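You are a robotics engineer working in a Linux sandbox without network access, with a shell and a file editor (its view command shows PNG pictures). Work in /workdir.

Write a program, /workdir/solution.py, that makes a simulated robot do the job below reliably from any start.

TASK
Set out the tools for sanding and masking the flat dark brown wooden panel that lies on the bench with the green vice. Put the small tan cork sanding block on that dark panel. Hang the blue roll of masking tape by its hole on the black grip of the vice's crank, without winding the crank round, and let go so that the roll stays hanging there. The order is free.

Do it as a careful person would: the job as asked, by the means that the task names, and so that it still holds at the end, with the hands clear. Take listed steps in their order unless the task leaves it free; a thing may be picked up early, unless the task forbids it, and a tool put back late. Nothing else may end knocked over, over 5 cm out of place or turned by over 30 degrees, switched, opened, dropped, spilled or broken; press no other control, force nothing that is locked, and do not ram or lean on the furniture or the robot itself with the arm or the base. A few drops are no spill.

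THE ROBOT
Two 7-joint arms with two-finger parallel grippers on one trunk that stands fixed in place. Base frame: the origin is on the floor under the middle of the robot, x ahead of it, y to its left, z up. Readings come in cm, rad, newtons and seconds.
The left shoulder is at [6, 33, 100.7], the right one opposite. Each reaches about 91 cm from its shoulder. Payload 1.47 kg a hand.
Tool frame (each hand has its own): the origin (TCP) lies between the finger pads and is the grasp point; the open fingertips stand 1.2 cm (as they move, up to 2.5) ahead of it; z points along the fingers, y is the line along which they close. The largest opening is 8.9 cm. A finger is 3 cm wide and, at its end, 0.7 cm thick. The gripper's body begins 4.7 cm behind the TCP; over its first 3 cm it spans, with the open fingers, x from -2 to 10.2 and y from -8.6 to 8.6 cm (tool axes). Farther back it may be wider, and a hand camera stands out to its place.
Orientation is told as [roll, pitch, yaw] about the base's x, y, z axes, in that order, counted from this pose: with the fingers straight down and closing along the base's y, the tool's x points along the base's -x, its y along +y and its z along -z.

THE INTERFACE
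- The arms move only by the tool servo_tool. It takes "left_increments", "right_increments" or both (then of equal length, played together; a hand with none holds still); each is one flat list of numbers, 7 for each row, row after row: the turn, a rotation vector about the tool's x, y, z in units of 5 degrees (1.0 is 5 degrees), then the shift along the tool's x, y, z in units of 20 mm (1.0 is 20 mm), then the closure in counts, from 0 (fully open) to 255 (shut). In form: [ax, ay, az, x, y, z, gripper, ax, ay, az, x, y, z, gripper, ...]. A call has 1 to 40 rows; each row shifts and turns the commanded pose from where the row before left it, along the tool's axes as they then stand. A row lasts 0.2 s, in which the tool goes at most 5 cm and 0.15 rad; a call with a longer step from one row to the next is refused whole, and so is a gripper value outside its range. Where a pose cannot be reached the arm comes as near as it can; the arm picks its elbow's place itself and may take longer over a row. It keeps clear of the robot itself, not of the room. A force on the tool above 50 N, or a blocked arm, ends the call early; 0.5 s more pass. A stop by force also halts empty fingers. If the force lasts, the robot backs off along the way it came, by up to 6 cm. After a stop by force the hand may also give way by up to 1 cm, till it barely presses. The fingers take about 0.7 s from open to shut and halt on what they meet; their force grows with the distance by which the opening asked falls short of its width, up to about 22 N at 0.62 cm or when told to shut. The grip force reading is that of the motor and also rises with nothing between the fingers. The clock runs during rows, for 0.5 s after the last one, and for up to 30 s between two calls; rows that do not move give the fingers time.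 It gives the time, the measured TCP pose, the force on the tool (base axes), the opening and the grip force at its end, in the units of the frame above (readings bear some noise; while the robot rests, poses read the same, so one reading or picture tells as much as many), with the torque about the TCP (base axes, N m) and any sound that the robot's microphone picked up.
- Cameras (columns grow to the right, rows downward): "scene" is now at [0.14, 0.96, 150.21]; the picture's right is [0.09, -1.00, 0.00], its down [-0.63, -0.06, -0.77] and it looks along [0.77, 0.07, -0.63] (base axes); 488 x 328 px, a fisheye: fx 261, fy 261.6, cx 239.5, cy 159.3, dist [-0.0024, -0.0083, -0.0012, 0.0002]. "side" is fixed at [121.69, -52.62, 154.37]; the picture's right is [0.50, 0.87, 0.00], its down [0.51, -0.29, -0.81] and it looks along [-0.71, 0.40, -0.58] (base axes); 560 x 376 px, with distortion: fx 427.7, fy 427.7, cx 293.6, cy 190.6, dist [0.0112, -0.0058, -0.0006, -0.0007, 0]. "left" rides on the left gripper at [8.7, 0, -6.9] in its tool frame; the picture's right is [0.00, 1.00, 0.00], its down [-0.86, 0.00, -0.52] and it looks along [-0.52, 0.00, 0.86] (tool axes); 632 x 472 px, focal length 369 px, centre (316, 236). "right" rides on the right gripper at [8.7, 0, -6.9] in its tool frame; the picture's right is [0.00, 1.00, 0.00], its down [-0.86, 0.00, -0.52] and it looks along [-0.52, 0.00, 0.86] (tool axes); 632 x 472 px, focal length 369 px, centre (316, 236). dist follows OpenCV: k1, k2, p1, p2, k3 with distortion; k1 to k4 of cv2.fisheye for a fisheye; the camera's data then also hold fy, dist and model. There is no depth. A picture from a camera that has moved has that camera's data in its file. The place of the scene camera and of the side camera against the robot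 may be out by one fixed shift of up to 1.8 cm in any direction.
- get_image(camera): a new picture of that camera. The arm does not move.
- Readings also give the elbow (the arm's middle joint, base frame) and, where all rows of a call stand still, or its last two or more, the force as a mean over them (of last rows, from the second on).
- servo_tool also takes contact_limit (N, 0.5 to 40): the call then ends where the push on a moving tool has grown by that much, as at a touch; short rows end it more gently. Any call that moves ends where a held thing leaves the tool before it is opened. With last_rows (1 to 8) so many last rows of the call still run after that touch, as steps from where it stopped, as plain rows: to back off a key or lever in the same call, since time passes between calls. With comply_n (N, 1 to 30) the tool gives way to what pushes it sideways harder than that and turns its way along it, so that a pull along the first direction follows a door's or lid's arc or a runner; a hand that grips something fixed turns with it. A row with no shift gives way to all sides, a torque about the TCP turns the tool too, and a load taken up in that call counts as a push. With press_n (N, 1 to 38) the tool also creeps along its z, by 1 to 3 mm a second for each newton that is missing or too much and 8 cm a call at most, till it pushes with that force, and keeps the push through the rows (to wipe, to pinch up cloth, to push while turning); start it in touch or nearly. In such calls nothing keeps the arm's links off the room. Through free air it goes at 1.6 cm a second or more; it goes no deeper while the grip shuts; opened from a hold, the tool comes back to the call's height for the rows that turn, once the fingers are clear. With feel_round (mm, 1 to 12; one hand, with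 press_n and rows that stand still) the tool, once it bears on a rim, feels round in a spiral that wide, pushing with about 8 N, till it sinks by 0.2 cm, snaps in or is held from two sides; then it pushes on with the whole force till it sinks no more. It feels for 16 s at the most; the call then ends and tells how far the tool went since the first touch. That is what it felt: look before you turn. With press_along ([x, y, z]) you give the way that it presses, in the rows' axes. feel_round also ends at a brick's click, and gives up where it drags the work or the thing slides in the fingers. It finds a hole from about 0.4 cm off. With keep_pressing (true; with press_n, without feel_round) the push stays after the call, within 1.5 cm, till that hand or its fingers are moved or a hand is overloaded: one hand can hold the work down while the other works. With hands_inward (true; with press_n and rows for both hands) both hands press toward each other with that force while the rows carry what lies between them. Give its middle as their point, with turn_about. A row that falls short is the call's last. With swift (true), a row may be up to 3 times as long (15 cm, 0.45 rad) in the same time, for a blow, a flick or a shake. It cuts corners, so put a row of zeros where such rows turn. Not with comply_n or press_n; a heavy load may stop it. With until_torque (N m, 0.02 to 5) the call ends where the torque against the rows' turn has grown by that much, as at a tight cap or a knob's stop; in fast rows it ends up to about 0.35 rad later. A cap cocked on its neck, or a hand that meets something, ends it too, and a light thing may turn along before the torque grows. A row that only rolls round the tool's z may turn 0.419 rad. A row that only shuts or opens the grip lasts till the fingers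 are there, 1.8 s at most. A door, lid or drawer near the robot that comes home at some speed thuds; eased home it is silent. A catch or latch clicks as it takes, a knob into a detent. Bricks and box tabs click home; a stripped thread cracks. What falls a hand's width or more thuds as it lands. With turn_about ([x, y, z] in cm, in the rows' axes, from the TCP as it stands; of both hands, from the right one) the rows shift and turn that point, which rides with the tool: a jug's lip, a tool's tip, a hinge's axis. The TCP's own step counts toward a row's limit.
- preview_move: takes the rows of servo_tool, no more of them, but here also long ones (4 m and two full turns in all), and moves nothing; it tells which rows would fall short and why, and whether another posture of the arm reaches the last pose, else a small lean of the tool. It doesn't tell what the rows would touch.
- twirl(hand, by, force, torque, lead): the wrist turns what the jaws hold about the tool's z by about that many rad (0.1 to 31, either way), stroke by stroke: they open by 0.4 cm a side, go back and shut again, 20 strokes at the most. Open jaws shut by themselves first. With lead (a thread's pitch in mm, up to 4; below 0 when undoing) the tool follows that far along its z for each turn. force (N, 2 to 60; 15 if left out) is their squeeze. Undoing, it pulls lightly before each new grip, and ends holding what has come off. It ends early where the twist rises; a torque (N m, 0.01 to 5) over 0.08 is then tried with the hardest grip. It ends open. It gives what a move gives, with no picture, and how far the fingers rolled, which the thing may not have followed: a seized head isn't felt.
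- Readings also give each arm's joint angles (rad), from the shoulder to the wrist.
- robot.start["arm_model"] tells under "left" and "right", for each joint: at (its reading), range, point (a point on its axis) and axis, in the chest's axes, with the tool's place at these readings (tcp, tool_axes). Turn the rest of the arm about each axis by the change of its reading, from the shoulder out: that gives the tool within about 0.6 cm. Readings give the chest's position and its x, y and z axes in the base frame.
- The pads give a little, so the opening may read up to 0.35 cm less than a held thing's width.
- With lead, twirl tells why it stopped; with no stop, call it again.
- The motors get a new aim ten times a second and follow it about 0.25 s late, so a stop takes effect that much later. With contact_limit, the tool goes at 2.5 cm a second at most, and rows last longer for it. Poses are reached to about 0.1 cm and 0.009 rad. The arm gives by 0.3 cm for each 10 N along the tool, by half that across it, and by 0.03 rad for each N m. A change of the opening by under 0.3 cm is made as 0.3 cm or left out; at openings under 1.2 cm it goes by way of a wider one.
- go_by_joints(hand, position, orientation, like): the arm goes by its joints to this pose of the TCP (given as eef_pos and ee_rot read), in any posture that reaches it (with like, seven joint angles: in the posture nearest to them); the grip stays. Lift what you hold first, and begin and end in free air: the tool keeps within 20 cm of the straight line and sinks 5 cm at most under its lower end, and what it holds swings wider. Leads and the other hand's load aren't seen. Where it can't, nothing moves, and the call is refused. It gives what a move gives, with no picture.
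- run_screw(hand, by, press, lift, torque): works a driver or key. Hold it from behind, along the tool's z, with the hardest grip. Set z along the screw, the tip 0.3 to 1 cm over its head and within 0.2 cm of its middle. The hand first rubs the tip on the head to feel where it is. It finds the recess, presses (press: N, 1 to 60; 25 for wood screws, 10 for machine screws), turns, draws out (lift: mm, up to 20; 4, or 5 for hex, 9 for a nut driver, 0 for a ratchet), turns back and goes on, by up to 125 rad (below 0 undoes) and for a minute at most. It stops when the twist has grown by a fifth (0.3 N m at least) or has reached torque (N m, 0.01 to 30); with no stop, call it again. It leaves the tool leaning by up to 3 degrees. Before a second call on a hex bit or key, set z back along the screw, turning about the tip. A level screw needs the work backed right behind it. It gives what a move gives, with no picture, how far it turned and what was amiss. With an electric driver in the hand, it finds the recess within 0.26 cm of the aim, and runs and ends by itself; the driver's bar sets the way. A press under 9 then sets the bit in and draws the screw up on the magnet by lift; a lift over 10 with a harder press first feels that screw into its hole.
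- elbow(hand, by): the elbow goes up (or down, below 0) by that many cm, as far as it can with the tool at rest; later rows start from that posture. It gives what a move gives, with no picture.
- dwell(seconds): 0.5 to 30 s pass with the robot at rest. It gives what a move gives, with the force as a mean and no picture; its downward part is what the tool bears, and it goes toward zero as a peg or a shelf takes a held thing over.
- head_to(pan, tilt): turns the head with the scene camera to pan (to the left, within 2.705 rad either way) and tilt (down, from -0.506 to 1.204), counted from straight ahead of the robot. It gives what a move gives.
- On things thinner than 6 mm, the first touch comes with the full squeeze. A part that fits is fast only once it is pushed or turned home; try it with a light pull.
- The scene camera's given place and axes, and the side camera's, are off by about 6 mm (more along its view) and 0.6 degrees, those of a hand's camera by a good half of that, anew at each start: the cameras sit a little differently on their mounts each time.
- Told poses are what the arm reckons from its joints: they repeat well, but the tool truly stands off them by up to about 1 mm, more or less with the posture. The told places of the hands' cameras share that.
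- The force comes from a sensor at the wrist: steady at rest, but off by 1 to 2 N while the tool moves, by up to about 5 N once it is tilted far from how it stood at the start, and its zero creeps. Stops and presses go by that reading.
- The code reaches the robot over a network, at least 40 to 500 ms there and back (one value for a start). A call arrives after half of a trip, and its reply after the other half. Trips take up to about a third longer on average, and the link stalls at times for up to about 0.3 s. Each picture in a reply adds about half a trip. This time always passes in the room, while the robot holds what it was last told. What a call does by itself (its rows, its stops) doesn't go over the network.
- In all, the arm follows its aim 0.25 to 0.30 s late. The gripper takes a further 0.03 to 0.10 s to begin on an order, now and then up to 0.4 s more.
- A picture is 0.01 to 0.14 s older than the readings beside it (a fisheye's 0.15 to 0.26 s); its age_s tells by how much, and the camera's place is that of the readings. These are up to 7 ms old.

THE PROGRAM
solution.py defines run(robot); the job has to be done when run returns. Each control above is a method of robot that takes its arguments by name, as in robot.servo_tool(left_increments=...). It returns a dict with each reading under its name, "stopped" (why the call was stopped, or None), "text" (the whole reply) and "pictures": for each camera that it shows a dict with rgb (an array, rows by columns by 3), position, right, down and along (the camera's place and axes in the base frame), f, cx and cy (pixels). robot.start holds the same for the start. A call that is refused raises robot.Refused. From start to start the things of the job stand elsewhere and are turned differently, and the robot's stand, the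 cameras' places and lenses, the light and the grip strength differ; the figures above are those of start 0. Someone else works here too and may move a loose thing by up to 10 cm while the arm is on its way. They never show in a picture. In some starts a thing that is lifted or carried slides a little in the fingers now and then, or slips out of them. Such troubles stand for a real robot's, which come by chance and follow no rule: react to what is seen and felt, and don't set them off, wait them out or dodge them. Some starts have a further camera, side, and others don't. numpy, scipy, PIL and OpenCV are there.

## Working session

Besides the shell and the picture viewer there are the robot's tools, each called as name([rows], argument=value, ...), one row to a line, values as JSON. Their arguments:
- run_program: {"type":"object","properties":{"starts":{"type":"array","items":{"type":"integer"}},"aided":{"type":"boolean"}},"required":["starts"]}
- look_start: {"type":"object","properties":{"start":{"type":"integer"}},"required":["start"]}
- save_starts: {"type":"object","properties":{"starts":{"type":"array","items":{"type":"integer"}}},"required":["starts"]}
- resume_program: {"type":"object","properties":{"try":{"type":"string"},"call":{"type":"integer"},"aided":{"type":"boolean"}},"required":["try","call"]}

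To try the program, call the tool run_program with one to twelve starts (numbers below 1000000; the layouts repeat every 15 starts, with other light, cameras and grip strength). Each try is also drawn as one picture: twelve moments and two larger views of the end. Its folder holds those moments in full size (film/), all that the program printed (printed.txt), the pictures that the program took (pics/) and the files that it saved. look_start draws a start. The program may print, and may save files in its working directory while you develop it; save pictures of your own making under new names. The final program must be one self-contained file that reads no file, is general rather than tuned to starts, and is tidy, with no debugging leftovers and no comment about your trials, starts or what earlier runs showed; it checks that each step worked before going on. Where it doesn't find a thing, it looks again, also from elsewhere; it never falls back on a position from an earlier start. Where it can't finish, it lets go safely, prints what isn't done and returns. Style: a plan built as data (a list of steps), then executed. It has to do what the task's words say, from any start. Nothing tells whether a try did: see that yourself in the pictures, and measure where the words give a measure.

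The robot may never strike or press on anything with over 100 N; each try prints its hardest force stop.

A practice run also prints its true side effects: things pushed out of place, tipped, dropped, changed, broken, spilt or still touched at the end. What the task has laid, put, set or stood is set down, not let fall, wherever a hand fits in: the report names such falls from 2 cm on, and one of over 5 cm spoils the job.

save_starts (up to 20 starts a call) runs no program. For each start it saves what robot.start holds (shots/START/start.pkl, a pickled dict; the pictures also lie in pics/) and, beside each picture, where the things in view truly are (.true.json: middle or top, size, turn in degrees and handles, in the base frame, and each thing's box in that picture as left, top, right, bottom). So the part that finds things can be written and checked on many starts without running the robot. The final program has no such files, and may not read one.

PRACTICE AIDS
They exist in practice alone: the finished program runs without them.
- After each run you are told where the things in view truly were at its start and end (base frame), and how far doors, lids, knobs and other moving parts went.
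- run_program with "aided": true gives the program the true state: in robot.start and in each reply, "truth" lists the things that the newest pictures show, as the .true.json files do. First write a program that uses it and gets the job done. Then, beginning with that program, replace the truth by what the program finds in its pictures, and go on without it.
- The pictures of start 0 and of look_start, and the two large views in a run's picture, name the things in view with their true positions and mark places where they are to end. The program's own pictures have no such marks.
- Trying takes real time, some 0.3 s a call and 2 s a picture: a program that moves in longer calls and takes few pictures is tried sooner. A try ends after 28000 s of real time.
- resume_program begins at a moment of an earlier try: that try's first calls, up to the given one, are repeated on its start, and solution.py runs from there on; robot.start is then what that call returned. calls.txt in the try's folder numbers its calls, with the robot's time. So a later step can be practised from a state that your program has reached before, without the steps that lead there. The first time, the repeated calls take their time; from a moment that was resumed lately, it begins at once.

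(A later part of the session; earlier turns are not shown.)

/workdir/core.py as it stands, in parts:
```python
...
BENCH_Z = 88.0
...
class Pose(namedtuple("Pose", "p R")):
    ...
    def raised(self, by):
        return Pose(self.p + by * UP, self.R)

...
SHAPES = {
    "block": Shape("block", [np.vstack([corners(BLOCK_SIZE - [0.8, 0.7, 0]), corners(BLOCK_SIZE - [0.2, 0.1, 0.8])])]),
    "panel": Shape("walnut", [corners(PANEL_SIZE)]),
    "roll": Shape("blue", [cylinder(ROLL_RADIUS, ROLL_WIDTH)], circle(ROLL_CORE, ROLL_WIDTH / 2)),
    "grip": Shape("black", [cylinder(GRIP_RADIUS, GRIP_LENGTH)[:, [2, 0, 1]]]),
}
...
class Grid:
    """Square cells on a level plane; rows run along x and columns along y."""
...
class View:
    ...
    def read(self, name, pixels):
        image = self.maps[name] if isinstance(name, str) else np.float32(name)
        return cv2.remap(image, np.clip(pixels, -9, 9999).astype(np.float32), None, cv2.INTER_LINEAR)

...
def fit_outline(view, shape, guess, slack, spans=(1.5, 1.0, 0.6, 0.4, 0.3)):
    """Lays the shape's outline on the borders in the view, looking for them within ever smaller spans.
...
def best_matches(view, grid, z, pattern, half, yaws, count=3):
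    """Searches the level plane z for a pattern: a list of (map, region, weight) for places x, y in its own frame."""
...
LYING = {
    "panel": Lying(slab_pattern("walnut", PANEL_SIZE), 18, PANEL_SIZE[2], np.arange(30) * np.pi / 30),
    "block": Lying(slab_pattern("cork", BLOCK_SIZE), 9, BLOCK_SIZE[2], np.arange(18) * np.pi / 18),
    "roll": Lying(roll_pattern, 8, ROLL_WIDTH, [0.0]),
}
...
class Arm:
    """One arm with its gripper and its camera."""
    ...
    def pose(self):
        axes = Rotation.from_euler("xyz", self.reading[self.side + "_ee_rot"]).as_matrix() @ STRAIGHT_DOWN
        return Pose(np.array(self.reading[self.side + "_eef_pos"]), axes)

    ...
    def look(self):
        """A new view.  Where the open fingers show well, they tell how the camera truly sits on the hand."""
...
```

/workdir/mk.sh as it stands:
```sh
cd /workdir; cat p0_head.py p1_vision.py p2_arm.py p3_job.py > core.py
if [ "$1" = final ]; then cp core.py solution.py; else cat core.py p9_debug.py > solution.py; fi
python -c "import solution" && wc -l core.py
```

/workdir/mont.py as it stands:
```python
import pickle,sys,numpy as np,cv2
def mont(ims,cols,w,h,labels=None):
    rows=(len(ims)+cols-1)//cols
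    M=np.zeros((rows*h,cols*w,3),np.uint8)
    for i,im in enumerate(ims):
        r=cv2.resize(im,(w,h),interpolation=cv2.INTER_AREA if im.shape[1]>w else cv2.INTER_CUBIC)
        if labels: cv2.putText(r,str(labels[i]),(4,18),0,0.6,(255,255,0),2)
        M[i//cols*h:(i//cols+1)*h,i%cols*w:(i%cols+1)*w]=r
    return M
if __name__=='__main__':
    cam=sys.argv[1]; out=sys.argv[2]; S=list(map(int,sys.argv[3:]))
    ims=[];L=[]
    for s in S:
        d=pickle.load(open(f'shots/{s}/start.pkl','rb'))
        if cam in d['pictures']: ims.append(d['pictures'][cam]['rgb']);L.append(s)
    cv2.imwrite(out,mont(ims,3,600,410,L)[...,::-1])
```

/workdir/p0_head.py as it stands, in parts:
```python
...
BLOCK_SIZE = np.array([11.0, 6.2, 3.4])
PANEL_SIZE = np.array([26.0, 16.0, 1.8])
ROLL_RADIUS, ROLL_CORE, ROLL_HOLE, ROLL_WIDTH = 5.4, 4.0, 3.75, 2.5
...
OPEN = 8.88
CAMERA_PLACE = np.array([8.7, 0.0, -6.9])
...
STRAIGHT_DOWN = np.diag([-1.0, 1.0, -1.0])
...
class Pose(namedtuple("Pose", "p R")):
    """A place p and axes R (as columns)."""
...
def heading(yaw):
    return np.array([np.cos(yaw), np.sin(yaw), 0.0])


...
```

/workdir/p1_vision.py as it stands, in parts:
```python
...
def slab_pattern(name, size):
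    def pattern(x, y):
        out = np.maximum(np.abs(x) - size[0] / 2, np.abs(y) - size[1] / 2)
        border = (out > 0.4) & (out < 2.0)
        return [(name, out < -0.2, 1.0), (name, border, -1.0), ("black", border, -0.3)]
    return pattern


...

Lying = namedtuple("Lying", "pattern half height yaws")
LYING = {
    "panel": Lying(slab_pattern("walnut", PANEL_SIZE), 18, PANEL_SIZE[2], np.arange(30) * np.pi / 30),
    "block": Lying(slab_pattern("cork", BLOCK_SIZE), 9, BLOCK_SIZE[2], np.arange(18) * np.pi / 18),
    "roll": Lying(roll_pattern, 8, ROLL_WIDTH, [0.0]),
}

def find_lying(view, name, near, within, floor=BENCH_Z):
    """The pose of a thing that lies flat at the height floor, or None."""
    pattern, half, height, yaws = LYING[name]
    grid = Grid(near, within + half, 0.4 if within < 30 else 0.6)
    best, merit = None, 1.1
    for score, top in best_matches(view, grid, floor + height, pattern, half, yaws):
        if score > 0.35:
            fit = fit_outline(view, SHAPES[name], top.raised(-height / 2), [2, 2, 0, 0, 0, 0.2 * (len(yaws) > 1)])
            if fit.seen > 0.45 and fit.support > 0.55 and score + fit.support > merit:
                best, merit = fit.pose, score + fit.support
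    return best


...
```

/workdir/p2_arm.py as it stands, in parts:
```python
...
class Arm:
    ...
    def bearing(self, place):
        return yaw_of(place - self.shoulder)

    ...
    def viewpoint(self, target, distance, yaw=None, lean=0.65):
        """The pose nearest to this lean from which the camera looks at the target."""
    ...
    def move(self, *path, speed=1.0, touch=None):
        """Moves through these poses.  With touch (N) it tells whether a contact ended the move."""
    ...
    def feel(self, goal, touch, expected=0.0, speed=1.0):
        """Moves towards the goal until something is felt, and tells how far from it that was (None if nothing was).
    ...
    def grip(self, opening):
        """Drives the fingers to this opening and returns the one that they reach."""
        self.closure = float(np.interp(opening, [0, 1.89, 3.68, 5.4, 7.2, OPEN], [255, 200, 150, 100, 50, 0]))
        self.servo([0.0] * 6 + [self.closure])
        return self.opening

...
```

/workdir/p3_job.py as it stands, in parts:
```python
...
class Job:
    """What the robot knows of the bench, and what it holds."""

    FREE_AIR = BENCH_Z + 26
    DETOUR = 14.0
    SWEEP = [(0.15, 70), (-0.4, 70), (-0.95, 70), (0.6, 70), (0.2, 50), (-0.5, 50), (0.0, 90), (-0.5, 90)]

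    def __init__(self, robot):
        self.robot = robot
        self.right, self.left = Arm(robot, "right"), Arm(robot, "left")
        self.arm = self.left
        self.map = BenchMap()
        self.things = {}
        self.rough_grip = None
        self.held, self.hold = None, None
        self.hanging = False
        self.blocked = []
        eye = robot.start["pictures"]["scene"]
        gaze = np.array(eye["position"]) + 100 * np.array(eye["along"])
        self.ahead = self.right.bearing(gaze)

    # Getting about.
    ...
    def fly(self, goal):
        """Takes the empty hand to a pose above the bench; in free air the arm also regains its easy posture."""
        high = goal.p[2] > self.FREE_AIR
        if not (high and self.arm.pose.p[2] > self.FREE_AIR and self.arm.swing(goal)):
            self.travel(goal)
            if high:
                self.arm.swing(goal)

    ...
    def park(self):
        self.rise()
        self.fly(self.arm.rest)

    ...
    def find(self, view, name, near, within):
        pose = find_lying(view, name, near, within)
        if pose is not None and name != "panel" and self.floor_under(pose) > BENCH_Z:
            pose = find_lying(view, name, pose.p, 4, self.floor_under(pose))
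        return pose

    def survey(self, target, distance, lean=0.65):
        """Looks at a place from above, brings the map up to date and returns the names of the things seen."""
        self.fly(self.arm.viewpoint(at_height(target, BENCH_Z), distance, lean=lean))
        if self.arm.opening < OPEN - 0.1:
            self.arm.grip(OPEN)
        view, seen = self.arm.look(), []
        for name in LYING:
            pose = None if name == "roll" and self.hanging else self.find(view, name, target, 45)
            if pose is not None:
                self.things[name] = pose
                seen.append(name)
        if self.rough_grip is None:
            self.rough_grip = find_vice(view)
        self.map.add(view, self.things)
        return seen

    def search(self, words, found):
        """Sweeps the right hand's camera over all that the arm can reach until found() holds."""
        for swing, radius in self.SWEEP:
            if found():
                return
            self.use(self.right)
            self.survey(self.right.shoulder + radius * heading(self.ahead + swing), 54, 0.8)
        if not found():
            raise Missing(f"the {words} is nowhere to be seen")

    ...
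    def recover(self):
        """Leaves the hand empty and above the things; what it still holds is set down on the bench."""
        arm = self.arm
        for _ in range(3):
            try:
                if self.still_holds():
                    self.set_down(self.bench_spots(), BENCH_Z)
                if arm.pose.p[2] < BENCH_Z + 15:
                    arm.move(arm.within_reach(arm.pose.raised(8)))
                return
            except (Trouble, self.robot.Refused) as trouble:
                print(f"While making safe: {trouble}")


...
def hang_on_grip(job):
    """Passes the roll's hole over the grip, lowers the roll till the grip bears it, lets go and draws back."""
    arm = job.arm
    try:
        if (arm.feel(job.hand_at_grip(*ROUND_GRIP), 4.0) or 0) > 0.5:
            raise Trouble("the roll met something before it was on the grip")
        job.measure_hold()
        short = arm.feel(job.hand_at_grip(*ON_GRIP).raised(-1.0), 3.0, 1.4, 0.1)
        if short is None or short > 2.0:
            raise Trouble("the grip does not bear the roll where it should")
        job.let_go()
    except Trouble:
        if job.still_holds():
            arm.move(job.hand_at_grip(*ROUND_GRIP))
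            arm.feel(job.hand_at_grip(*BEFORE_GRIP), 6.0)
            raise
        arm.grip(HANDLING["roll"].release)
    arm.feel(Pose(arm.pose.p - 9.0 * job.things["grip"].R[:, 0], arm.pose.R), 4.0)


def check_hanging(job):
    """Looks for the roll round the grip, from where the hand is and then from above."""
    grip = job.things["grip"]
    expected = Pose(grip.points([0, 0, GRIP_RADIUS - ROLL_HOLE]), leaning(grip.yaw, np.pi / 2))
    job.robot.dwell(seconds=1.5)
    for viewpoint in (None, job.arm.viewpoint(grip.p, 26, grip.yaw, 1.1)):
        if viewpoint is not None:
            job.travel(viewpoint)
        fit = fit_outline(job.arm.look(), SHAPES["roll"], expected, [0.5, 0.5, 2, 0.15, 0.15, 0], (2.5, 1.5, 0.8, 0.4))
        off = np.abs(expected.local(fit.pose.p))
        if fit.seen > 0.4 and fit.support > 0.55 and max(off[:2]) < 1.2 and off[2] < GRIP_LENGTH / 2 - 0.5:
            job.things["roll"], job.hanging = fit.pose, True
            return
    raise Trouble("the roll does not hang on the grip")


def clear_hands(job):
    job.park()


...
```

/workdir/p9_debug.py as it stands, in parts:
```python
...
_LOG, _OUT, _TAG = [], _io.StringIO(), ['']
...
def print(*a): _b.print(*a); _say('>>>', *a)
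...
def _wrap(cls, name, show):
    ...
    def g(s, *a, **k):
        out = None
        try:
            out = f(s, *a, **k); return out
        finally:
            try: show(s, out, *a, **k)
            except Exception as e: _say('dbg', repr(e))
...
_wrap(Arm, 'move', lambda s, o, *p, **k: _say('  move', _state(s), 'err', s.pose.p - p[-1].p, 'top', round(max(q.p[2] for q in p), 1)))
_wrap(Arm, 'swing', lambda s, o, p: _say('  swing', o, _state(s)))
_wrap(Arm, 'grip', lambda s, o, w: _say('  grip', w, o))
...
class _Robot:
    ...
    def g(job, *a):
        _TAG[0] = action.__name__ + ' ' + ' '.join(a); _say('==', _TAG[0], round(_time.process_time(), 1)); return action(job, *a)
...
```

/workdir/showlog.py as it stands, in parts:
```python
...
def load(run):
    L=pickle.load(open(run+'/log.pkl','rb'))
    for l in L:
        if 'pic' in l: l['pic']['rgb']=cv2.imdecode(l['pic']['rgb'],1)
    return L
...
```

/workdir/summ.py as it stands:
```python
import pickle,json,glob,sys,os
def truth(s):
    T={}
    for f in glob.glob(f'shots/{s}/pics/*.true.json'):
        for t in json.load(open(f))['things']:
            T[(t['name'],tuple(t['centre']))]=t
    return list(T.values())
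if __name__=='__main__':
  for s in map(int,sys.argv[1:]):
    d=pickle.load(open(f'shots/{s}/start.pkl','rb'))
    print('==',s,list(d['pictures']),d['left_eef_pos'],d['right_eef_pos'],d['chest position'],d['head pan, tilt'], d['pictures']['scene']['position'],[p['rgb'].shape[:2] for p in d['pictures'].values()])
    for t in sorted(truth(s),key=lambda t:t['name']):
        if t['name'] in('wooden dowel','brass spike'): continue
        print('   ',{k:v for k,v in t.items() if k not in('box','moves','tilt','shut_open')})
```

```bash
cd /workdir && cat > lay.py <<'E'
import pickle,numpy as np
from summ import truth
for s in range(15):
    d=pickle.load(open(f'shots/{s}/start.pkl','rb'))
    sh=np.array([6,-33,100.7]); eye=d['pictures']['scene']; g=np.array(eye['position'])+100*np.array(eye['along'])
    ah=np.arctan2(g[1]-sh[1],g[0]-sh[0]); out=[f'{s:2d} ahead {ah:5.2f}']
    T=truth(s)
    for key in ('walnut top','cork','masking','vice','speaker','drill'):
        c=[t for t in T if key in t['name']]
        if c:
            p=np.array(c[0]['centre'])-sh; out.append(f"{key[:5]} {np.arctan2(p[1],p[0])-ah:5.2f} {np.hypot(*p[:2]):3.0f}")
        else: out.append(f'{key[:5]}     -    ')
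    print(' | '.join(out))
print(sorted({t['name'] for s in range(15) for t in truth(s)}))
E
python lay.py
```

```text
 0 ahead  0.52 | walnu -0.61  72 | cork -0.19  54 | maski -0.04  72 | vice  0.37  62 | speak     -     | drill     -    
 1 ahead  0.49 | walnu -0.45  71 | cork -0.15  78 | maski -0.05  59 | vice  0.45  66 | speak     -     | drill     -    
 2 ahead  0.14 | walnu -0.21  74 | cork  0.08  84 | maski  0.17  63 | vice  0.63  61 | speak     -     | drill     -    
 3 ahead  0.42 | walnu -0.57  81 | cork -0.20  81 | maski  0.09  71 | vice  0.41  65 | speak     -     | drill     -    
 4 ahead -0.68 | walnu -0.42  58 | cork  0.24  66 | maski  0.44  48 | vice  0.95  45 | speak     -     | drill     -    
 5 ahead  0.72 | walnu -0.50  74 | cork -0.28  84 | maski -0.21  61 | vice  0.22  66 | speak     -     | drill     -    
 6 ahead  0.62 | walnu -0.42  76 | cork -0.13  79 | maski -0.12  62 | vice  0.27  62 | speak     -     | drill     -    
 7 ahead  0.06 | walnu -0.28  74 | cork  0.33  74 | maski  0.36  53 | vice  0.83  62 | speak     -     | drill     -    
 8 ahead  0.61 | walnu -0.80  75 | cork -0.49  76 | maski -0.27  56 | vice  0.22  58 | speak     -     | drill     -    
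 9 ahead  0.75 | walnu -0.69  77 | cork -0.43  81 | maski -0.17  72 | vice  0.18  66 | speak     -     | drill     -    
10 ahead  0.61 | walnu -0.62  71 | cork -0.38  90 | maski -0.25  67 | vice  0.28  62 | speak     -     | drill     -    
11 ahead  0.34 | walnu -0.18  80 | cork  0.06  83 | maski  0.13  67 | vice  0.53  69 | speak     -     | drill     -    
12 ahead  0.24 | walnu -0.05  72 | cork  0.25  78 | maski  0.43  64 | vice  0.69  66 | speak     -     | drill     -    
13 ahead  0.50 | walnu -0.47  78 | cork -0.21  88 | maski -0.02  69 | vice  0.33  65 | speak     -     | drill     -    
14 ahead -0.31 | walnu -0.77  59 | cork -0.30  57 | maski -0.07  41 | vice  0.57  45 | speak     -     | drill     -    
['bench vice crank', 'bench vice jaw', 'brass spike', 'cork sanding block', 'masking tape', 'parts bin', 'rubber foot', 'walnut top panel', 'wooden dowel']
```

```bash
cd /workdir && cat > evlog.py <<'E'
import sys,glob,pickle,numpy as np,core
from core import *
from showlog import load
np.set_printoptions(precision=2,suppress=True,linewidth=200)
class R:
    start=pickle.load(open('shots/0/start.pkl','rb'))
    def get_image(s,camera): return {'pictures':{camera:s.pic}}
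def views(run,tags=None):
    r=R(); arms={s:Arm(r,s) for s in('left','right')}
    for i,l in enumerate(load(run)):
        if 'pic' not in l: continue
        a=arms[l['side']]; a.reading=l['reading']; r.pic=l['pic']
        v=a.look()
        if tags is None or any(t in l['tag'] for t in tags): yield i,l,a,v
TN={'block':'cork sanding block','panel':'walnut top panel','roll':'masking tape'}
if __name__=='__main__':
  rows=[]
  for run in sys.argv[1:]:
    for i,l,a,v in views(run,('locate','measure_grip','check_on','choose')):
        for name,(pattern,half,height,yaws) in LYING.items():
            t=l['truth'].get(TN[name]); c=np.array(t['centre']) if t else np.array([999,999,0.])
            floor=BENCH_Z+(1.8 if name=='block' and abs(c[2]-91.5)<.3 else 0)
            ax=v.camera.R[:,2]; near=v.camera.p+ax*(BENCH_Z-v.camera.p[2])/ax[2]
            for k,(score,top) in enumerate(best_matches(v,Grid(near,45+half,0.6),floor+height,pattern,half,yaws)):
                if score>0.3:
                    f=fit_outline(v,SHAPES[name],top.raised(-height/2),[2,2,0,0,0,0.2*(len(yaws)>1)])
                    d=np.linalg.norm(f.pose.p[:2]-c[:2])
                    rows.append((name,'true' if d<1.3 else 'near' if d<12 else 'false',score,f.support,f.seen,run[5:],i,np.linalg.norm(f.pose.p[:2]-v.camera.p[:2])/(v.camera.p[2]-88),d))
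  pickle.dump(rows,open('v/rows.pkl','wb'))
  for name in LYING:
    for kind in('true','near','false'):
        S=[r for r in rows if r[:2]==(name,kind) and r[4]>0.45]
        S.sort(key=lambda r:(r[2]+r[3])*(1 if kind=='true' else -1))
        print(name,kind,len(S))
        for r in S[:8]: print('    sc %.2f sup %.2f seen %.2f %s %d slope %.2f d %.1f'%r[2:])
E
time python evlog.py runs/008_* runs/009_*
```

```text
Traceback (most recent call last):
  File "/workdir/evlog.py", line 19, in <module>
    for i,l,a,v in views(run,('locate','measure_grip','check_on','choose')):
                   ~~~~~^^^^^^^^^^^^^^^^^^^^^^^^^^^^^^^^^^^^^^^^^^^^^^^^^^^
  File "/workdir/evlog.py", line 13, in views
    v=a.look()
  File "/workdir/core.py", line 521, in look
    self.bench_tone, hand = view.bench_tone, self.pose
                                             ^^^^^^^^^
  File "/workdir/core.py", line 417, in pose
    axes = Rotation.from_euler("xyz", self.reading[self.side + "_ee_rot"]).as_matrix() @ STRAIGHT_DOWN
                                      ~~~~~~~~~~~~^^^^^^^^^^^^^^^^^^^^^^^
KeyError: 'right_ee_rot'

real	0m0.557s
user	0m0.630s
sys	0m0.067s
```

```bash
cd /workdir && python - <<'E'
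from showlog import load
for r in ('008_start2','009_start0'):
    L=load('runs/'+r); print(L[0]['reading'], L[0]['pic'].keys())
E
```

```text
{} dict_keys(['position', 'right', 'down', 'along', 'f', 'cx', 'cy', 'age_s', 'rgb'])
{} dict_keys(['position', 'right', 'down', 'along', 'f', 'cx', 'cy', 'age_s', 'rgb'])
```

```bash
cd /workdir && python - <<'E'
import re
s=open('evlog.py').read()
s=s.replace("a.reading=l['reading'];","a.reading=l['reading'] or fake(l);")
s=s.replace("def views(","""def fake(l):
    p=l['pic']; C=np.column_stack([p['right'],p['down'],p['along']]); L=np.column_stack([[0,1,0],[-.857,0,-.515],[-.515,0,.857]])
    H=C@L.T; u,_,vt=np.linalg.svd(H); H=u@vt; h=l['side']
    return {h+'_eef_pos':np.array(p['position'])-H@CAMERA_PLACE,h+'_ee_rot':Rotation.from_matrix(H@STRAIGHT_DOWN).as_euler('xyz'),h+'_width':OPEN}
def views(""")
open('evlog.py','w').write(s)
s=open('p9_debug.py').read()
s=s.replace("_wrap(Arm, 'swing'","_wrap(Arm, 'look', lambda s, o: _LOG[-1].update(reading={k: v for k, v in s.reading.items() if k.startswith(s.side + '_')}))\n_wrap(Arm, 'swing'")
open('p9_debug.py','w').write(s)
E
time python evlog.py runs/008_* runs/009_* 2>&1 | tail -90
```

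```text
panel true 35
    sc 0.40 sup 0.76 seen 0.57 008_start2 21 slope 0.80 d 0.6
    sc 0.61 sup 0.65 seen 0.64 008_start2 1 slope 0.74 d 0.6
    sc 0.48 sup 0.82 seen 0.69 008_start2 13 slope 0.70 d 0.2
    sc 0.39 sup 0.95 seen 0.57 008_start2 6 slope 0.53 d 0.5
    sc 0.59 sup 0.78 seen 0.83 009_start10 17 slope 0.49 d 0.6
    sc 0.47 sup 0.94 seen 0.72 009_start1 12 slope 0.72 d 0.3
    sc 0.49 sup 0.95 seen 0.58 009_start5 1 slope 1.01 d 0.5
    sc 0.54 sup 0.95 seen 0.61 009_start1 5 slope 0.52 d 0.3
panel near 79
    sc 0.70 sup 0.57 seen 1.00 009_start5 4 slope 0.37 d 3.2
    sc 0.68 sup 0.59 seen 0.97 009_start5 5 slope 0.14 d 3.1
    sc 0.69 sup 0.54 seen 1.00 009_start3 4 slope 0.50 d 3.3
    sc 0.70 sup 0.52 seen 0.86 009_start0 6 slope 0.70 d 6.0
    sc 0.67 sup 0.53 seen 0.97 009_start0 5 slope 0.14 d 4.1
    sc 0.63 sup 0.56 seen 0.92 009_start3 5 slope 0.18 d 3.9
    sc 0.69 sup 0.50 seen 1.00 009_start0 4 slope 0.33 d 4.8
    sc 0.58 sup 0.60 seen 1.00 009_start3 4 slope 0.60 d 6.6
panel false 11
    sc 0.78 sup 0.69 seen 1.00 009_start4 2 slope 0.73 d 40.1
    sc 0.67 sup 0.65 seen 0.71 009_start4 1 slope 0.92 d 46.5
    sc 0.66 sup 0.63 seen 0.72 009_start4 15 slope 0.92 d 46.4
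    sc 0.58 sup 0.57 seen 0.94 009_start4 6 slope 0.15 d 35.3
    sc 0.62 sup 0.51 seen 1.00 009_start4 13 slope 0.25 d 35.9
    sc 0.57 sup 0.51 seen 1.00 009_start4 13 slope 0.29 d 38.6
    sc 0.39 sup 0.49 seen 0.94 009_start4 6 slope 0.22 d 38.3
    sc 0.50 sup 0.25 seen 1.00 009_start4 2 slope 0.76 d 43.8
block true 70
    sc 0.41 sup 0.53 seen 1.00 009_start0 4 slope 0.22 d 1.3
    sc 0.44 sup 0.51 seen 1.00 009_start10 5 slope 0.69 d 1.2
    sc 0.44 sup 0.58 seen 1.00 009_start3 0 slope 0.67 d 1.1
    sc 0.45 sup 0.58 seen 1.00 008_start2 5 slope 0.63 d 0.5
    sc 0.34 sup 0.69 seen 0.68 009_start3 2 slope 1.41 d 1.1
    sc 0.42 sup 0.62 seen 0.81 009_start10 1 slope 1.21 d 0.6
    sc 0.49 sup 0.57 seen 1.00 008_start2 5 slope 0.60 d 1.2
    sc 0.52 sup 0.60 seen 1.00 008_start2 0 slope 0.65 d 0.4
block near 80
    sc 0.49 sup 0.53 seen 1.00 009_start1 0 slope 0.61 d 1.6
    sc 0.49 sup 0.51 seen 1.00 009_start10 6 slope 0.32 d 2.4
    sc 0.47 sup 0.53 seen 1.00 009_start5 6 slope 0.25 d 1.4
    sc 0.45 sup 0.56 seen 1.00 009_start1 1 slope 0.95 d 2.2
    sc 0.49 sup 0.50 seen 1.00 008_start2 6 slope 0.25 d 3.5
    sc 0.46 sup 0.51 seen 1.00 009_start1 3 slope 0.53 d 2.5
    sc 0.48 sup 0.49 seen 1.00 009_start0 1 slope 0.58 d 1.3
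    sc 0.51 sup 0.46 seen 1.00 009_start4 4 slope 0.86 d 2.7
block false 31
    sc 0.68 sup 0.47 seen 1.00 009_start4 13 slope 0.75 d 99.8
    sc 0.63 sup 0.51 seen 1.00 009_start4 6 slope 0.73 d 97.6
    sc 0.63 sup 0.51 seen 0.85 009_start4 13 slope 0.85 d 101.7
    sc 0.61 sup 0.53 seen 0.76 009_start4 13 slope 1.06 d 113.1
    sc 0.55 sup 0.58 seen 1.00 009_start4 6 slope 1.06 d 110.8
    sc 0.61 sup 0.49 seen 1.00 009_start5 5 slope 0.50 d 26.3
    sc 0.61 sup 0.47 seen 1.00 009_start5 12 slope 0.48 d 16.1
    sc 0.61 sup 0.47 seen 0.82 009_start4 7 slope 0.60 d 98.0
roll true 51
    sc 0.44 sup 1.00 seen 0.50 009_start10 6 slope 0.38 d 0.2
    sc 0.74 sup 0.72 seen 0.88 009_start4 0 slope 0.33 d 0.1
    sc 0.49 sup 1.00 seen 0.53 008_start2 0 slope 0.43 d 0.4
    sc 0.55 sup 0.99 seen 0.58 009_start5 6 slope 0.35 d 0.3
    sc 0.89 sup 0.69 seen 0.99 009_start3 4 slope 0.65 d 0.5
    sc 0.64 sup 0.98 seen 0.66 009_start10 12 slope 0.60 d 0.1
    sc 0.65 sup 0.99 seen 0.66 009_start10 5 slope 0.59 d 0.1
    sc 0.66 sup 1.00 seen 0.67 009_start5 1 slope 0.48 d 0.4
roll near 0
roll false 0
real	0m24.575s
user	0m24.573s
sys	0m0.181s
```

```bash
cd /workdir && cat > evlog2.py <<'E'
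import pickle,collections
rows=pickle.load(open('v/rows.pkl','rb'))
B={}
for r in rows:
    if r[4]>0.45:
        k=(r[0],r[5],r[6])
        if k not in B or r[2]+r[3]>B[k][2]+B[k][3]: B[k]=r
for name in('panel','block','roll'):
    for kind in('true','near','false'):
        S=[r for r in B.values() if r[:2]==(name,kind)]
        S.sort(key=lambda r:(r[3])*(1 if kind=='true' else -1))
        print(name,kind,len(S))
        for r in S[:10]: print('    sc %.2f sup %.2f seen %.2f %s %d slope %.2f d %.1f'%r[2:])
E
python evlog2.py
```

```text
panel true 34
    sc 0.61 sup 0.65 seen 0.64 008_start2 1 slope 0.74 d 0.6
    sc 0.95 sup 0.71 seen 1.00 009_start4 15 slope 0.04 d 0.4
    sc 0.40 sup 0.76 seen 0.57 008_start2 21 slope 0.80 d 0.6
    sc 0.59 sup 0.78 seen 0.83 009_start10 17 slope 0.49 d 0.6
    sc 0.48 sup 0.82 seen 0.69 008_start2 13 slope 0.70 d 0.2
    sc 0.79 sup 0.87 seen 0.76 008_start2 2 slope 0.66 d 0.3
    sc 0.72 sup 0.92 seen 0.67 009_start0 6 slope 0.79 d 0.5
    sc 0.47 sup 0.94 seen 0.72 009_start1 12 slope 0.72 d 0.3
    sc 0.99 sup 0.94 seen 1.00 009_start0 4 slope 0.38 d 0.3
    sc 0.49 sup 0.95 seen 0.58 009_start5 1 slope 1.01 d 0.5
panel near 8
    sc 0.51 sup 0.45 seen 0.61 009_start3 6 slope 0.58 d 5.2
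    sc 0.45 sup 0.39 seen 0.50 009_start5 2 slope 1.32 d 7.8
    sc 0.38 sup 0.38 seen 0.62 009_start5 3 slope 0.77 d 8.4
    sc 0.42 sup 0.37 seen 0.60 009_start1 0 slope 0.71 d 7.2
    sc 0.31 sup 0.34 seen 0.53 008_start2 3 slope 1.18 d 6.1
    sc 0.44 sup 0.34 seen 0.57 009_start1 3 slope 0.74 d 4.3
    sc 0.39 sup 0.34 seen 0.61 009_start5 0 slope 0.78 d 7.2
    sc 0.32 sup 0.33 seen 0.46 009_start4 14 slope 0.54 d 3.7
panel false 3
    sc 0.78 sup 0.69 seen 1.00 009_start4 2 slope 0.73 d 40.1
    sc 0.58 sup 0.57 seen 0.94 009_start4 6 slope 0.15 d 35.3
    sc 0.62 sup 0.51 seen 1.00 009_start4 13 slope 0.25 d 35.9
block true 58
    sc 0.56 sup 0.65 seen 0.51 009_start4 1 slope 0.76 d 0.3
    sc 0.84 sup 0.67 seen 1.00 008_start2 13 slope 0.67 d 1.3
    sc 0.96 sup 0.68 seen 1.00 009_start5 13 slope 0.61 d 0.5
    sc 0.47 sup 0.71 seen 0.57 009_start10 3 slope 0.94 d 0.7
    sc 0.95 sup 0.71 seen 1.00 009_start3 12 slope 0.15 d 0.2
    sc 0.43 sup 0.72 seen 0.60 008_start2 21 slope 0.77 d 1.2
    sc 0.90 sup 0.74 seen 1.00 009_start1 12 slope 0.71 d 0.4
    sc 0.92 sup 0.76 seen 1.00 009_start10 12 slope 0.10 d 0.3
    sc 0.85 sup 0.78 seen 1.00 009_start10 13 slope 0.60 d 0.6
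    sc 0.89 sup 0.78 seen 1.00 009_start10 17 slope 0.49 d 0.4
block near 0
block false 7
    sc 0.63 sup 0.51 seen 1.00 009_start4 6 slope 0.73 d 97.6
    sc 0.30 sup 0.49 seen 1.00 009_start0 5 slope 0.58 d 39.6
    sc 0.61 sup 0.47 seen 0.82 009_start4 7 slope 0.60 d 98.0
    sc 0.68 sup 0.47 seen 1.00 009_start4 13 slope 0.75 d 99.8
    sc 0.65 sup 0.43 seen 1.00 009_start4 2 slope 0.89 d 97.7
    sc 0.65 sup 0.29 seen 0.81 009_start4 15 slope 1.15 d 98.1
    sc 0.31 sup 0.07 seen 1.00 009_start0 3 slope 0.92 d 49.5
roll true 51
    sc 0.89 sup 0.69 seen 0.99 009_start3 4 slope 0.65 d 0.5
    sc 0.74 sup 0.72 seen 0.88 009_start4 0 slope 0.33 d 0.1
    sc 0.90 sup 0.83 seen 1.00 009_start3 3 slope 0.30 d 0.4
    sc 0.91 sup 0.86 seen 1.00 009_start4 3 slope 0.22 d 0.3
    sc 0.87 sup 0.87 seen 1.00 009_start3 0 slope 0.30 d 0.4
    sc 0.96 sup 0.89 seen 1.00 009_start0 4 slope 0.53 d 0.3
    sc 0.91 sup 0.90 seen 1.00 008_start2 2 slope 0.16 d 0.3
    sc 0.90 sup 0.90 seen 1.00 009_start3 13 slope 0.11 d 0.3
    sc 0.74 sup 0.93 seen 0.78 009_start10 3 slope 0.50 d 0.4
    sc 0.88 sup 0.94 seen 1.00 009_start1 3 slope 0.24 d 0.1
roll near 0
roll false 0
```

```bash
cd /workdir && python - <<'E'
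s=open('p1_vision.py').read()
s=s.replace('''Lying = namedtuple("Lying", "pattern half height yaws")
LYING = {
    "panel": Lying(slab_pattern("walnut", PANEL_SIZE), 18, PANEL_SIZE[2], np.arange(30) * np.pi / 30),
    "block": Lying(slab_pattern("cork", BLOCK_SIZE), 9, BLOCK_SIZE[2], np.arange(18) * np.pi / 18),
    "roll": Lying(roll_pattern, 8, ROLL_WIDTH, [0.0]),
}''','''Lying = namedtuple("Lying", "pattern half height yaws merit")
LYING = {
    "panel": Lying(slab_pattern("walnut", PANEL_SIZE), 18, PANEL_SIZE[2], np.arange(30) * np.pi / 30, 1.55),
    "block": Lying(slab_pattern("cork", BLOCK_SIZE), 9, BLOCK_SIZE[2], np.arange(18) * np.pi / 18, 1.25),
    "roll": Lying(roll_pattern, 8, ROLL_WIDTH, [0.0], 1.2),
}''')
s=s.replace('''    pattern, half, height, yaws = LYING[name]
''','''    pattern, half, height, yaws, merit = LYING[name]
''').replace("    best, merit = None, 1.1\n","    best = None\n")
open('p1_vision.py','w').write(s)
s=open('p3_job.py').read()
s=s.replace('''    SWEEP = [(0.15, 70), (-0.4, 70), (-0.95, 70), (0.6, 70), (0.2, 50), (-0.5, 50), (0.0, 90), (-0.5, 90)]
''','''    SWEEP = [(0.0, 70), (-0.5, 70), (-1.0, 70), (-0.7, 50), (-0.1, 50), (-0.3, 90), (-0.8, 90), (-1.4, 65)]
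''')
s=s.replace('''        self.ahead = self.right.bearing(gaze)
''','''        self.sweep_start = min(self.right.bearing(gaze) + 0.5, 0.85)
''').replace("heading(self.ahead + swing)","heading(self.sweep_start + swing)")
s=s.replace('''            pose = None if name == "roll" and self.hanging else self.find(view, name, target, 45)
''','''            near, within = (self.things[name].p, 12) if name in self.things else (target, 45)
            pose = None if name == "roll" and self.hanging else self.find(view, name, near, within)
''')
s=s.replace('''                if arm.pose.p[2] < BENCH_Z + 15:''','''                if arm.pose.p[2] < BENCH_Z + 8:''')
s=s.replace('''    arm.feel(Pose(arm.pose.p - 9.0 * job.things["grip"].R[:, 0], arm.pose.R), 4.0)
''','''    arm.move(Pose(arm.pose.p - 9.0 * job.things["grip"].R[:, 0], arm.pose.R), speed=0.4)
''')
s=s.replace('''def clear_hands(job):
    job.park()
''','''def clear_hands(job):
    job.fly(job.arm.rest)
''')
s=s.replace("job.arm.viewpoint(grip.p, 26, grip.yaw, 1.1)","job.arm.viewpoint(grip.p, 26, grip.yaw + 0.4, 1.0)")
open('p3_job.py','w').write(s)
E
sh mk.sh
```

```text
1097 core.py
```

run_program(starts=[6,7,8,9,11,12,13,14], aided=true)

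```text
start 6: the program ran to its end; ended at 116 s after 59 calls; force stops 0; side effects: none; picture: runs/010_start6/film.png
truly, at the start (base frame, cm): cork sanding block middle [76.1, 4.3, 89.7], turned -60.0 degrees; walnut top panel middle [80.8, -17.9, 88.9], turned 95.0 degrees; masking tape middle [60.5, -3.4, 89.2], turned 138.0 degrees; bench vice crank middle [44.9, 15.0, 97.3], turned to 0.0 degrees (shut 0.0, open 2400.0); bench vice jaw middle [52.8, 15.0, 95.4], slid to 0.0 (shut 0.0, open 6.0); wooden dowel middle [53.5, -18.5, 88.7], turned -90.0 degrees; parts bin middle [57.5, -19.2, 91.6], turned -90.0 degrees; wooden dowel middle [57.0, -19.6, 88.7], turned -90.0 degrees; brass spike middle [53.5, -29.6, 89.5], turned -90.0 degrees; wooden dowel middle [60.5, -19.8, 88.7], turned -90.0 degrees; brass spike middle [57.0, -29.7, 89.5], turned -90.0 degrees; parts bin middle [57.5, -29.7, 91.6], turned -90.0 degrees; brass spike middle [60.5, -29.5, 89.5], turned -90.0 degrees; rubber foot middle [53.5, -40.2, 88.8], turned -90.0 degrees; parts bin middle [57.5, -40.2, 91.6], turned -90.0 degrees; rubber foot middle [57.0, -40.8, 88.8], turned -90.0 degrees
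truly, at the end (base frame, cm): cork sanding block middle [80.6, -17.6, 91.5], turned -86.0 degrees; walnut top panel middle [80.8, -17.9, 88.9], turned 95.0 degrees; masking tape middle [43.3, 15.0, 97.3], turned 89.0 degrees; rubber foot middle [53.5, -40.2, 88.8], turned -90.0 degrees; parts bin middle [57.5, -40.2, 91.6], turned -90.0 degrees
truly, parts that move: bench vice crank turns from 0 (shut) to 2400 (open) degrees: 0 at the start, 0 to 0 on the way, 0 at the end; bench vice jaw slides from 0 (shut) to 60 (open) mm: 0 at the start, 0 to 0 on the way, 0 at the end
Done: get ready and find the vice
Done: put the cork block on the dark panel
Done: hang the roll of tape on the crank's grip
Done: take the hands clear

start 7: the program ran to its end; ended at 143 s after 87 calls; force stops 0; side effects: none; picture: runs/010_start7/film.png
truly, at the start (base frame, cm): cork sanding block middle [74.5, -4.4, 89.7], turned -86.0 degrees; walnut top panel middle [77.9, -48.7, 88.9], turned 77.0 degrees; masking tape middle [54.2, -11.2, 89.2], turned 93.0 degrees; bench vice crank middle [44.9, 15.0, 97.3], turned to 0.0 degrees (shut 0.0, open 2400.0); bench vice jaw middle [52.8, 15.0, 95.4], slid to 0.0 (shut 0.0, open 6.0); wooden dowel middle [53.5, -31.3, 88.7], turned -90.0 degrees; parts bin middle [57.5, -32.0, 91.6], turned -90.0 degrees; wooden dowel middle [57.0, -32.4, 88.7], turned -90.0 degrees; brass spike middle [53.5, -42.4, 89.5], turned -90.0 degrees; wooden dowel middle [60.5, -32.6, 88.7], turned -90.0 degrees; parts bin middle [57.5, -42.5, 91.6], turned -90.0 degrees; brass spike middle [57.0, -42.5, 89.5], turned -90.0 degrees
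truly, at the end (base frame, cm): cork sanding block middle [77.7, -49.0, 91.5], turned -103.0 degrees; walnut top panel middle [77.9, -48.7, 88.9], turned 77.0 degrees; masking tape middle [43.6, 15.0, 97.3], turned 89.0 degrees; rubber foot middle [53.5, -53.0, 88.8], turned -90.0 degrees; first woofer screw middle [68.3, -69.4, 104.3], slid to 0.0 (shut 0.0, open 1.4); parts bin middle [57.5, -53.0, 91.6], turned -90.0 degrees; brass spike middle [53.5, -42.4, 89.5], turned -90.0 degrees; rubber foot middle [57.0, -53.6, 88.8], turned -90.0 degrees; parts bin middle [57.5, -42.5, 91.6], turned -90.0 degrees; brass spike middle [57.0, -42.5, 89.5], turned -90.0 degrees
truly, parts that move: bench vice crank turns from 0 (shut) to 2400 (open) degrees: 0 at the start, 0 to 0 on the way, 0 at the end; bench vice jaw slides from 0 (shut) to 60 (open) mm: 0 at the start, 0 to 0 on the way, 0 at the end; first woofer screw slides from 0 (shut) to 14 (open) mm: 0 at the start, 0 to 0 on the way, 0 at the end; fourth woofer screw slides from 0 (shut) to 14 (open) mm: 0 at the start, 0 to 0 on the way, 0 at the end; second woofer screw slides from 0 (shut) to 14 (open) mm: 0 at the start, 0 to 0 on the way, 0 at the end; third woofer screw slides from 0 (shut) to 14 (open) mm: 0 at the start, 0 to 0 on the way, 0 at the end
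Done: get ready and find the vice
While trying to put the cork block on the dark panel: stopped in row 13 (right hand): the held thing left the tool; the commanded pose is now the measured one
Done: put the cork block on the dark panel
While trying to hang the roll of tape on the crank's grip: the roll has moved
Done: hang the roll of tape on the crank's grip
Done: take the hands clear

start 8: the program ran to its end; ended at 136 s after 88 calls; force stops 0; side effects: none; picture: runs/010_start8/film.png
truly, at the start (base frame, cm): cork sanding block middle [81.1, -23.8, 89.7], turned 94.0 degrees; walnut top panel middle [80.1, -47.0, 88.9], turned 93.0 degrees; masking tape middle [58.6, -14.6, 89.2], turned -41.0 degrees; bench vice crank middle [44.9, 10.0, 97.3], turned to 0.0 degrees (shut 0.0, open 2400.0); bench vice jaw middle [52.8, 10.0, 95.4], slid to 0.0 (shut 0.0, open 6.0); wooden dowel middle [53.5, -29.4, 88.7], turned -90.0 degrees; parts bin middle [57.5, -30.1, 91.6], turned -90.0 degrees; wooden dowel middle [57.0, -30.5, 88.7], turned -90.0 degrees; brass spike middle [53.5, -40.5, 89.5], turned -90.0 degrees; wooden dowel middle [60.5, -30.7, 88.7], turned -90.0 degrees; parts bin middle [57.5, -40.6, 91.6], turned -90.0 degrees; brass spike middle [57.0, -40.6, 89.5], turned -90.0 degrees
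truly, at the end (base frame, cm): cork sanding block middle [80.0, -46.9, 91.5], turned 78.0 degrees; walnut top panel middle [80.1, -47.0, 88.9], turned 93.0 degrees; masking tape middle [43.7, 10.0, 97.3], turned -92.0 degrees; rubber foot middle [53.5, -51.1, 88.8], turned -90.0 degrees; parts bin middle [57.5, -51.1, 91.6], turned -90.0 degrees; brass spike middle [53.5, -40.5, 89.5], turned -90.0 degrees; rubber foot middle [57.0, -51.7, 88.8], turned -90.0 degrees; parts bin middle [57.5, -40.6, 91.6], turned -90.0 degrees
truly, parts that move: bench vice crank turns from 0 (shut) to 2400 (open) degrees: 0 at the start, 0 to 0 on the way, 0 at the end; bench vice jaw slides from 0 (shut) to 60 (open) mm: 0 at the start, 0 to 0 on the way, 0 at the end
Done: get ready and find the vice
While trying to put the cork block on the dark panel: the block has moved
While trying to put the cork block on the dark panel: stopped in row 9 (right hand): the held thing left the tool; the commanded pose is now the measured one
Done: put the cork block on the dark panel
Done: hang the roll of tape on the crank's grip
While trying to take the hands clear: the right arm fell short of its aim
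Done: take the hands clear

start 9: the program ran to its end; ended at 109 s after 59 calls; force stops 0; side effects: none; picture: runs/010_start9/film.png
truly, at the start (base frame, cm): cork sanding block middle [82.7, -7.0, 89.7], turned 106.0 degrees; walnut top panel middle [82.5, -28.0, 88.9], turned -90.0 degrees; masking tape middle [65.7, 6.5, 89.2], turned 142.0 degrees; bench vice crank middle [44.9, 20.0, 97.3], turned to 0.0 degrees (shut 0.0, open 2400.0); bench vice jaw middle [52.8, 20.0, 95.4], slid to 0.0 (shut 0.0, open 6.0); wooden dowel middle [58.0, -23.3, 88.7], turned -90.0 degrees; parts bin middle [62.0, -24.0, 91.6], turned -90.0 degrees; wooden dowel middle [61.5, -24.4, 88.7], turned -90.0 degrees; brass spike middle [58.0, -34.4, 89.5], turned -90.0 degrees; wooden dowel middle [65.0, -24.6, 88.7], turned -90.0 degrees; brass spike middle [61.5, -34.5, 89.5], turned -90.0 degrees; parts bin middle [62.0, -34.5, 91.6], turned -90.0 degrees; brass spike middle [65.0, -34.3, 89.5], turned -90.0 degrees
truly, at the end (base frame, cm): cork sanding block middle [82.1, -27.7, 91.5], turned 90.0 degrees; walnut top panel middle [82.5, -28.0, 88.9], turned -90.0 degrees; masking tape middle [43.5, 20.0, 97.3], turned 92.0 degrees; first woofer screw middle [68.3, -64.4, 104.3], slid to 0.0 (shut 0.0, open 1.4); bench vice crank middle [44.9, 20.0, 97.3], turned to 0.0 degrees (shut 0.0, open 2400.0)
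truly, parts that move: bench vice crank turns from 0 (shut) to 2400 (open) degrees: 0 at the start, 0 to 0 on the way, 0 at the end; bench vice jaw slides from 0 (shut) to 60 (open) mm: 0 at the start, 0 to 0 on the way, 0 at the end; fourth woofer screw slides from 0 (shut) to 14 (open) mm: 0 at the start, 0 to 0 on the way, 0 at the end; first woofer screw slides from 0 (shut) to 14 (open) mm: 0 at the start, 0 to 0 on the way, 0 at the end
Done: get ready and find the vice
Done: put the cork block on the dark panel
Done: hang the roll of tape on the crank's grip
Done: take the hands clear

start 11: the program ran to its end; ended at 105 s after 59 calls; force stops 0; side effects: none; picture: runs/010_start11/film.png
truly, at the start (base frame, cm): cork sanding block middle [82.1, -0.5, 89.7], turned -70.0 degrees; walnut top panel middle [84.7, -20.2, 88.9], turned -89.0 degrees; masking tape middle [65.3, -2.9, 89.2], turned 115.0 degrees; bench vice crank middle [49.9, 20.0, 97.3], turned to 0.0 degrees (shut 0.0, open 2400.0); bench vice jaw middle [57.8, 20.0, 95.4], slid to 0.0 (shut 0.0, open 6.0); wooden dowel middle [58.5, -18.5, 88.7], turned -90.0 degrees; parts bin middle [62.5, -19.2, 91.6], turned -90.0 degrees; wooden dowel middle [62.0, -19.6, 88.7], turned -90.0 degrees; wooden dowel middle [65.5, -19.8, 88.7], turned -90.0 degrees; parts bin middle [62.5, -29.7, 91.6], turned -90.0 degrees; brass spike middle [65.5, -29.5, 89.5], turned -90.0 degrees; rubber foot middle [58.5, -40.2, 88.8], turned -90.0 degrees; parts bin middle [62.5, -40.2, 91.6], turned -90.0 degrees; rubber foot middle [62.0, -40.8, 88.8], turned -90.0 degrees
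truly, at the end (base frame, cm): cork sanding block middle [84.2, -20.2, 91.5], turned -74.0 degrees; walnut top panel middle [84.7, -20.2, 88.9], turned -89.0 degrees; masking tape middle [48.3, 20.0, 97.3], turned 89.0 degrees
truly, parts that move: bench vice crank turns from 0 (shut) to 2400 (open) degrees: 0 at the start, 0 to 0 on the way, 0 at the end; bench vice jaw slides from 0 (shut) to 60 (open) mm: 0 at the start, 0 to 0 on the way, 0 at the end; fourth woofer screw slides from 0 (shut) to 14 (open) mm: 0 at the start, 0 to 0 on the way, 0 at the end
Done: get ready and find the vice
Done: put the cork block on the dark panel
Done: hang the roll of tape on the crank's grip
Done: take the hands clear

start 12: the program ran to its end; ended at 102 s after 59 calls; force stops 0; side effects: none; picture: runs/010_start12/film.png
truly, at the start (base frame, cm): cork sanding block middle [74.7, 4.2, 89.7], turned 97.0 degrees; walnut top panel middle [77.0, -19.1, 88.9], turned -105.0 degrees; masking tape middle [56.1, 6.7, 89.2], turned -95.0 degrees; bench vice crank middle [44.9, 20.0, 97.3], turned to 0.0 degrees (shut 0.0, open 2400.0); bench vice jaw middle [52.8, 20.0, 95.4], slid to 0.0 (shut 0.0, open 6.0); wooden dowel middle [53.5, -16.2, 88.7], turned -90.0 degrees; parts bin middle [57.5, -16.9, 91.6], turned -90.0 degrees; wooden dowel middle [57.0, -17.3, 88.7], turned -90.0 degrees; wooden dowel middle [60.5, -17.5, 88.7], turned -90.0 degrees; brass spike middle [53.5, -27.3, 89.5], turned -90.0 degrees; parts bin middle [57.5, -27.4, 91.6], turned -90.0 degrees; brass spike middle [57.0, -27.4, 89.5], turned -90.0 degrees; rubber foot middle [53.5, -37.9, 88.8], turned -90.0 degrees; parts bin middle [57.5, -37.9, 91.6], turned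 -90.0 degrees; rubber foot middle [57.0, -38.5, 88.8], turned -90.0 degrees
truly, at the end (base frame, cm): cork sanding block middle [77.2, -19.2, 91.5], turned 75.0 degrees; walnut top panel middle [77.0, -19.1, 88.9], turned -105.0 degrees; masking tape middle [43.5, 19.9, 97.2], turned -91.0 degrees; rubber foot middle [53.5, -37.9, 88.8], turned -90.0 degrees; bench vice crank middle [44.9, 20.0, 97.3], turned to 0.0 degrees (shut 0.0, open 2400.0)
truly, parts that move: bench vice crank turns from 0 (shut) to 2400 (open) degrees: 0 at the start, 0 to 0 on the way, 0 at the end; bench vice jaw slides from 0 (shut) to 60 (open) mm: 0 at the start, 0 to 0 on the way, 0 at the end
Done: get ready and find the vice
Done: put the cork block on the dark panel
Done: hang the roll of tape on the crank's grip
Done: take the hands clear

start 13: the program ran to its end; ended at 204 s after 125 calls; force stops 0; side effects: none; picture: runs/010_start13/film.png
truly, at the start (base frame, cm): cork sanding block middle [90.0, -7.4, 89.7], turned -86.0 degrees; walnut top panel middle [84.3, -30.4, 88.9], turned 74.0 degrees; masking tape middle [67.0, -1.1, 89.2], turned 4.0 degrees; bench vice crank middle [49.9, 15.0, 97.3], turned to 0.0 degrees (shut 0.0, open 2400.0); bench vice jaw middle [57.8, 15.0, 95.4], slid to 0.0 (shut 0.0, open 6.0); wooden dowel middle [58.5, -20.0, 88.7], turned -90.0 degrees; parts bin middle [62.5, -20.7, 91.6], turned -90.0 degrees; wooden dowel middle [62.0, -21.1, 88.7], turned -90.0 degrees; brass spike middle [58.5, -31.1, 89.5], turned -90.0 degrees; wooden dowel middle [65.5, -21.3, 88.7], turned -90.0 degrees; brass spike middle [62.0, -31.2, 89.5], turned -90.0 degrees; parts bin middle [62.5, -31.2, 91.6],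 turned -90.0 degrees; brass spike middle [65.5, -31.0, 89.5], turned -90.0 degrees; rubber foot middle [58.5, -41.7, 88.8], turned -90.0 degrees
truly, at the end (base frame, cm): cork sanding block middle [84.1, -30.4, 91.5], turned -76.0 degrees; walnut top panel middle [84.3, -30.4, 88.9], turned 74.0 degrees; masking tape middle [48.6, 14.9, 97.3], turned -91.0 degrees
truly, parts that move: bench vice crank turns from 0 (shut) to 2400 (open) degrees: 0 at the start, 0 to 0 on the way, 0 at the end; bench vice jaw slides from 0 (shut) to 60 (open) mm: 0 at the start, 0 to 0 on the way, 0 at the end
Done: get ready and find the vice
While trying to put the cork block on the dark panel: stopped in row 5 (right hand): the held thing left the tool; the commanded pose is now the measured one
While trying to put the cork block on the dark panel: stopped in row 8 (right hand): the held thing left the tool; the commanded pose is now the measured one
Done: put the cork block on the dark panel
While trying to hang the roll of tape on the crank's grip: the roll met something before it was on the grip
Done: hang the roll of tape on the crank's grip
Done: take the hands clear

start 14: the program ran to its end; ended at 112 s after 61 calls; force stops 0; side effects: none; picture: runs/010_start14/film.png
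truly, at the start (base frame, cm): cork sanding block middle [53.3, -65.6, 89.7], turned -35.0 degrees; walnut top panel middle [33.8, -84.7, 88.9], turned -153.0 degrees; masking tape middle [44.2, -47.9, 89.2], turned 69.0 degrees; bench vice crank middle [49.4, -21.1, 97.3], turned to 0.0 degrees (shut 0.0, open 2400.0); bench vice jaw middle [55.0, -26.7, 95.4], slid to 0.0 (shut 0.0, open 6.0); parts bin middle [25.2, -63.2, 91.6], turned -135.0 degrees; wooden dowel middle [26.9, -65.7, 88.7], turned -135.0 degrees; parts bin middle [17.7, -70.6, 91.6], turned -135.0 degrees
truly, at the end (base frame, cm): cork sanding block middle [34.0, -85.1, 91.5], turned -154.0 degrees; walnut top panel middle [33.8, -84.7, 88.9], turned -153.0 degrees; masking tape middle [48.6, -20.3, 97.3], turned 44.0 degrees; parts bin middle [25.2, -63.2, 91.6], turned -135.0 degrees; wooden dowel middle [22.9, -59.9, 88.7], turned -135.0 degrees; wooden dowel middle [24.6, -63.1, 88.7], turned -135.0 degrees; wooden dowel middle [26.9, -65.7, 88.7], turned -135.0 degrees; bench vice jaw middle [55.0, -26.7, 95.4], slid to 0.0 (shut 0.0, open 6.0)
truly, parts that move: bench vice crank turns from 0 (shut) to 2400 (open) degrees: 0 at the start, 0 to 0 on the way, 0 at the end; bench vice jaw slides from 0 (shut) to 60 (open) mm: 0 at the start, 0 to 0 on the way, 0 at the end
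Done: get ready and find the vice
Done: put the cork block on the dark panel
Done: hang the roll of tape on the crank's grip
Done: take the hands clear
```

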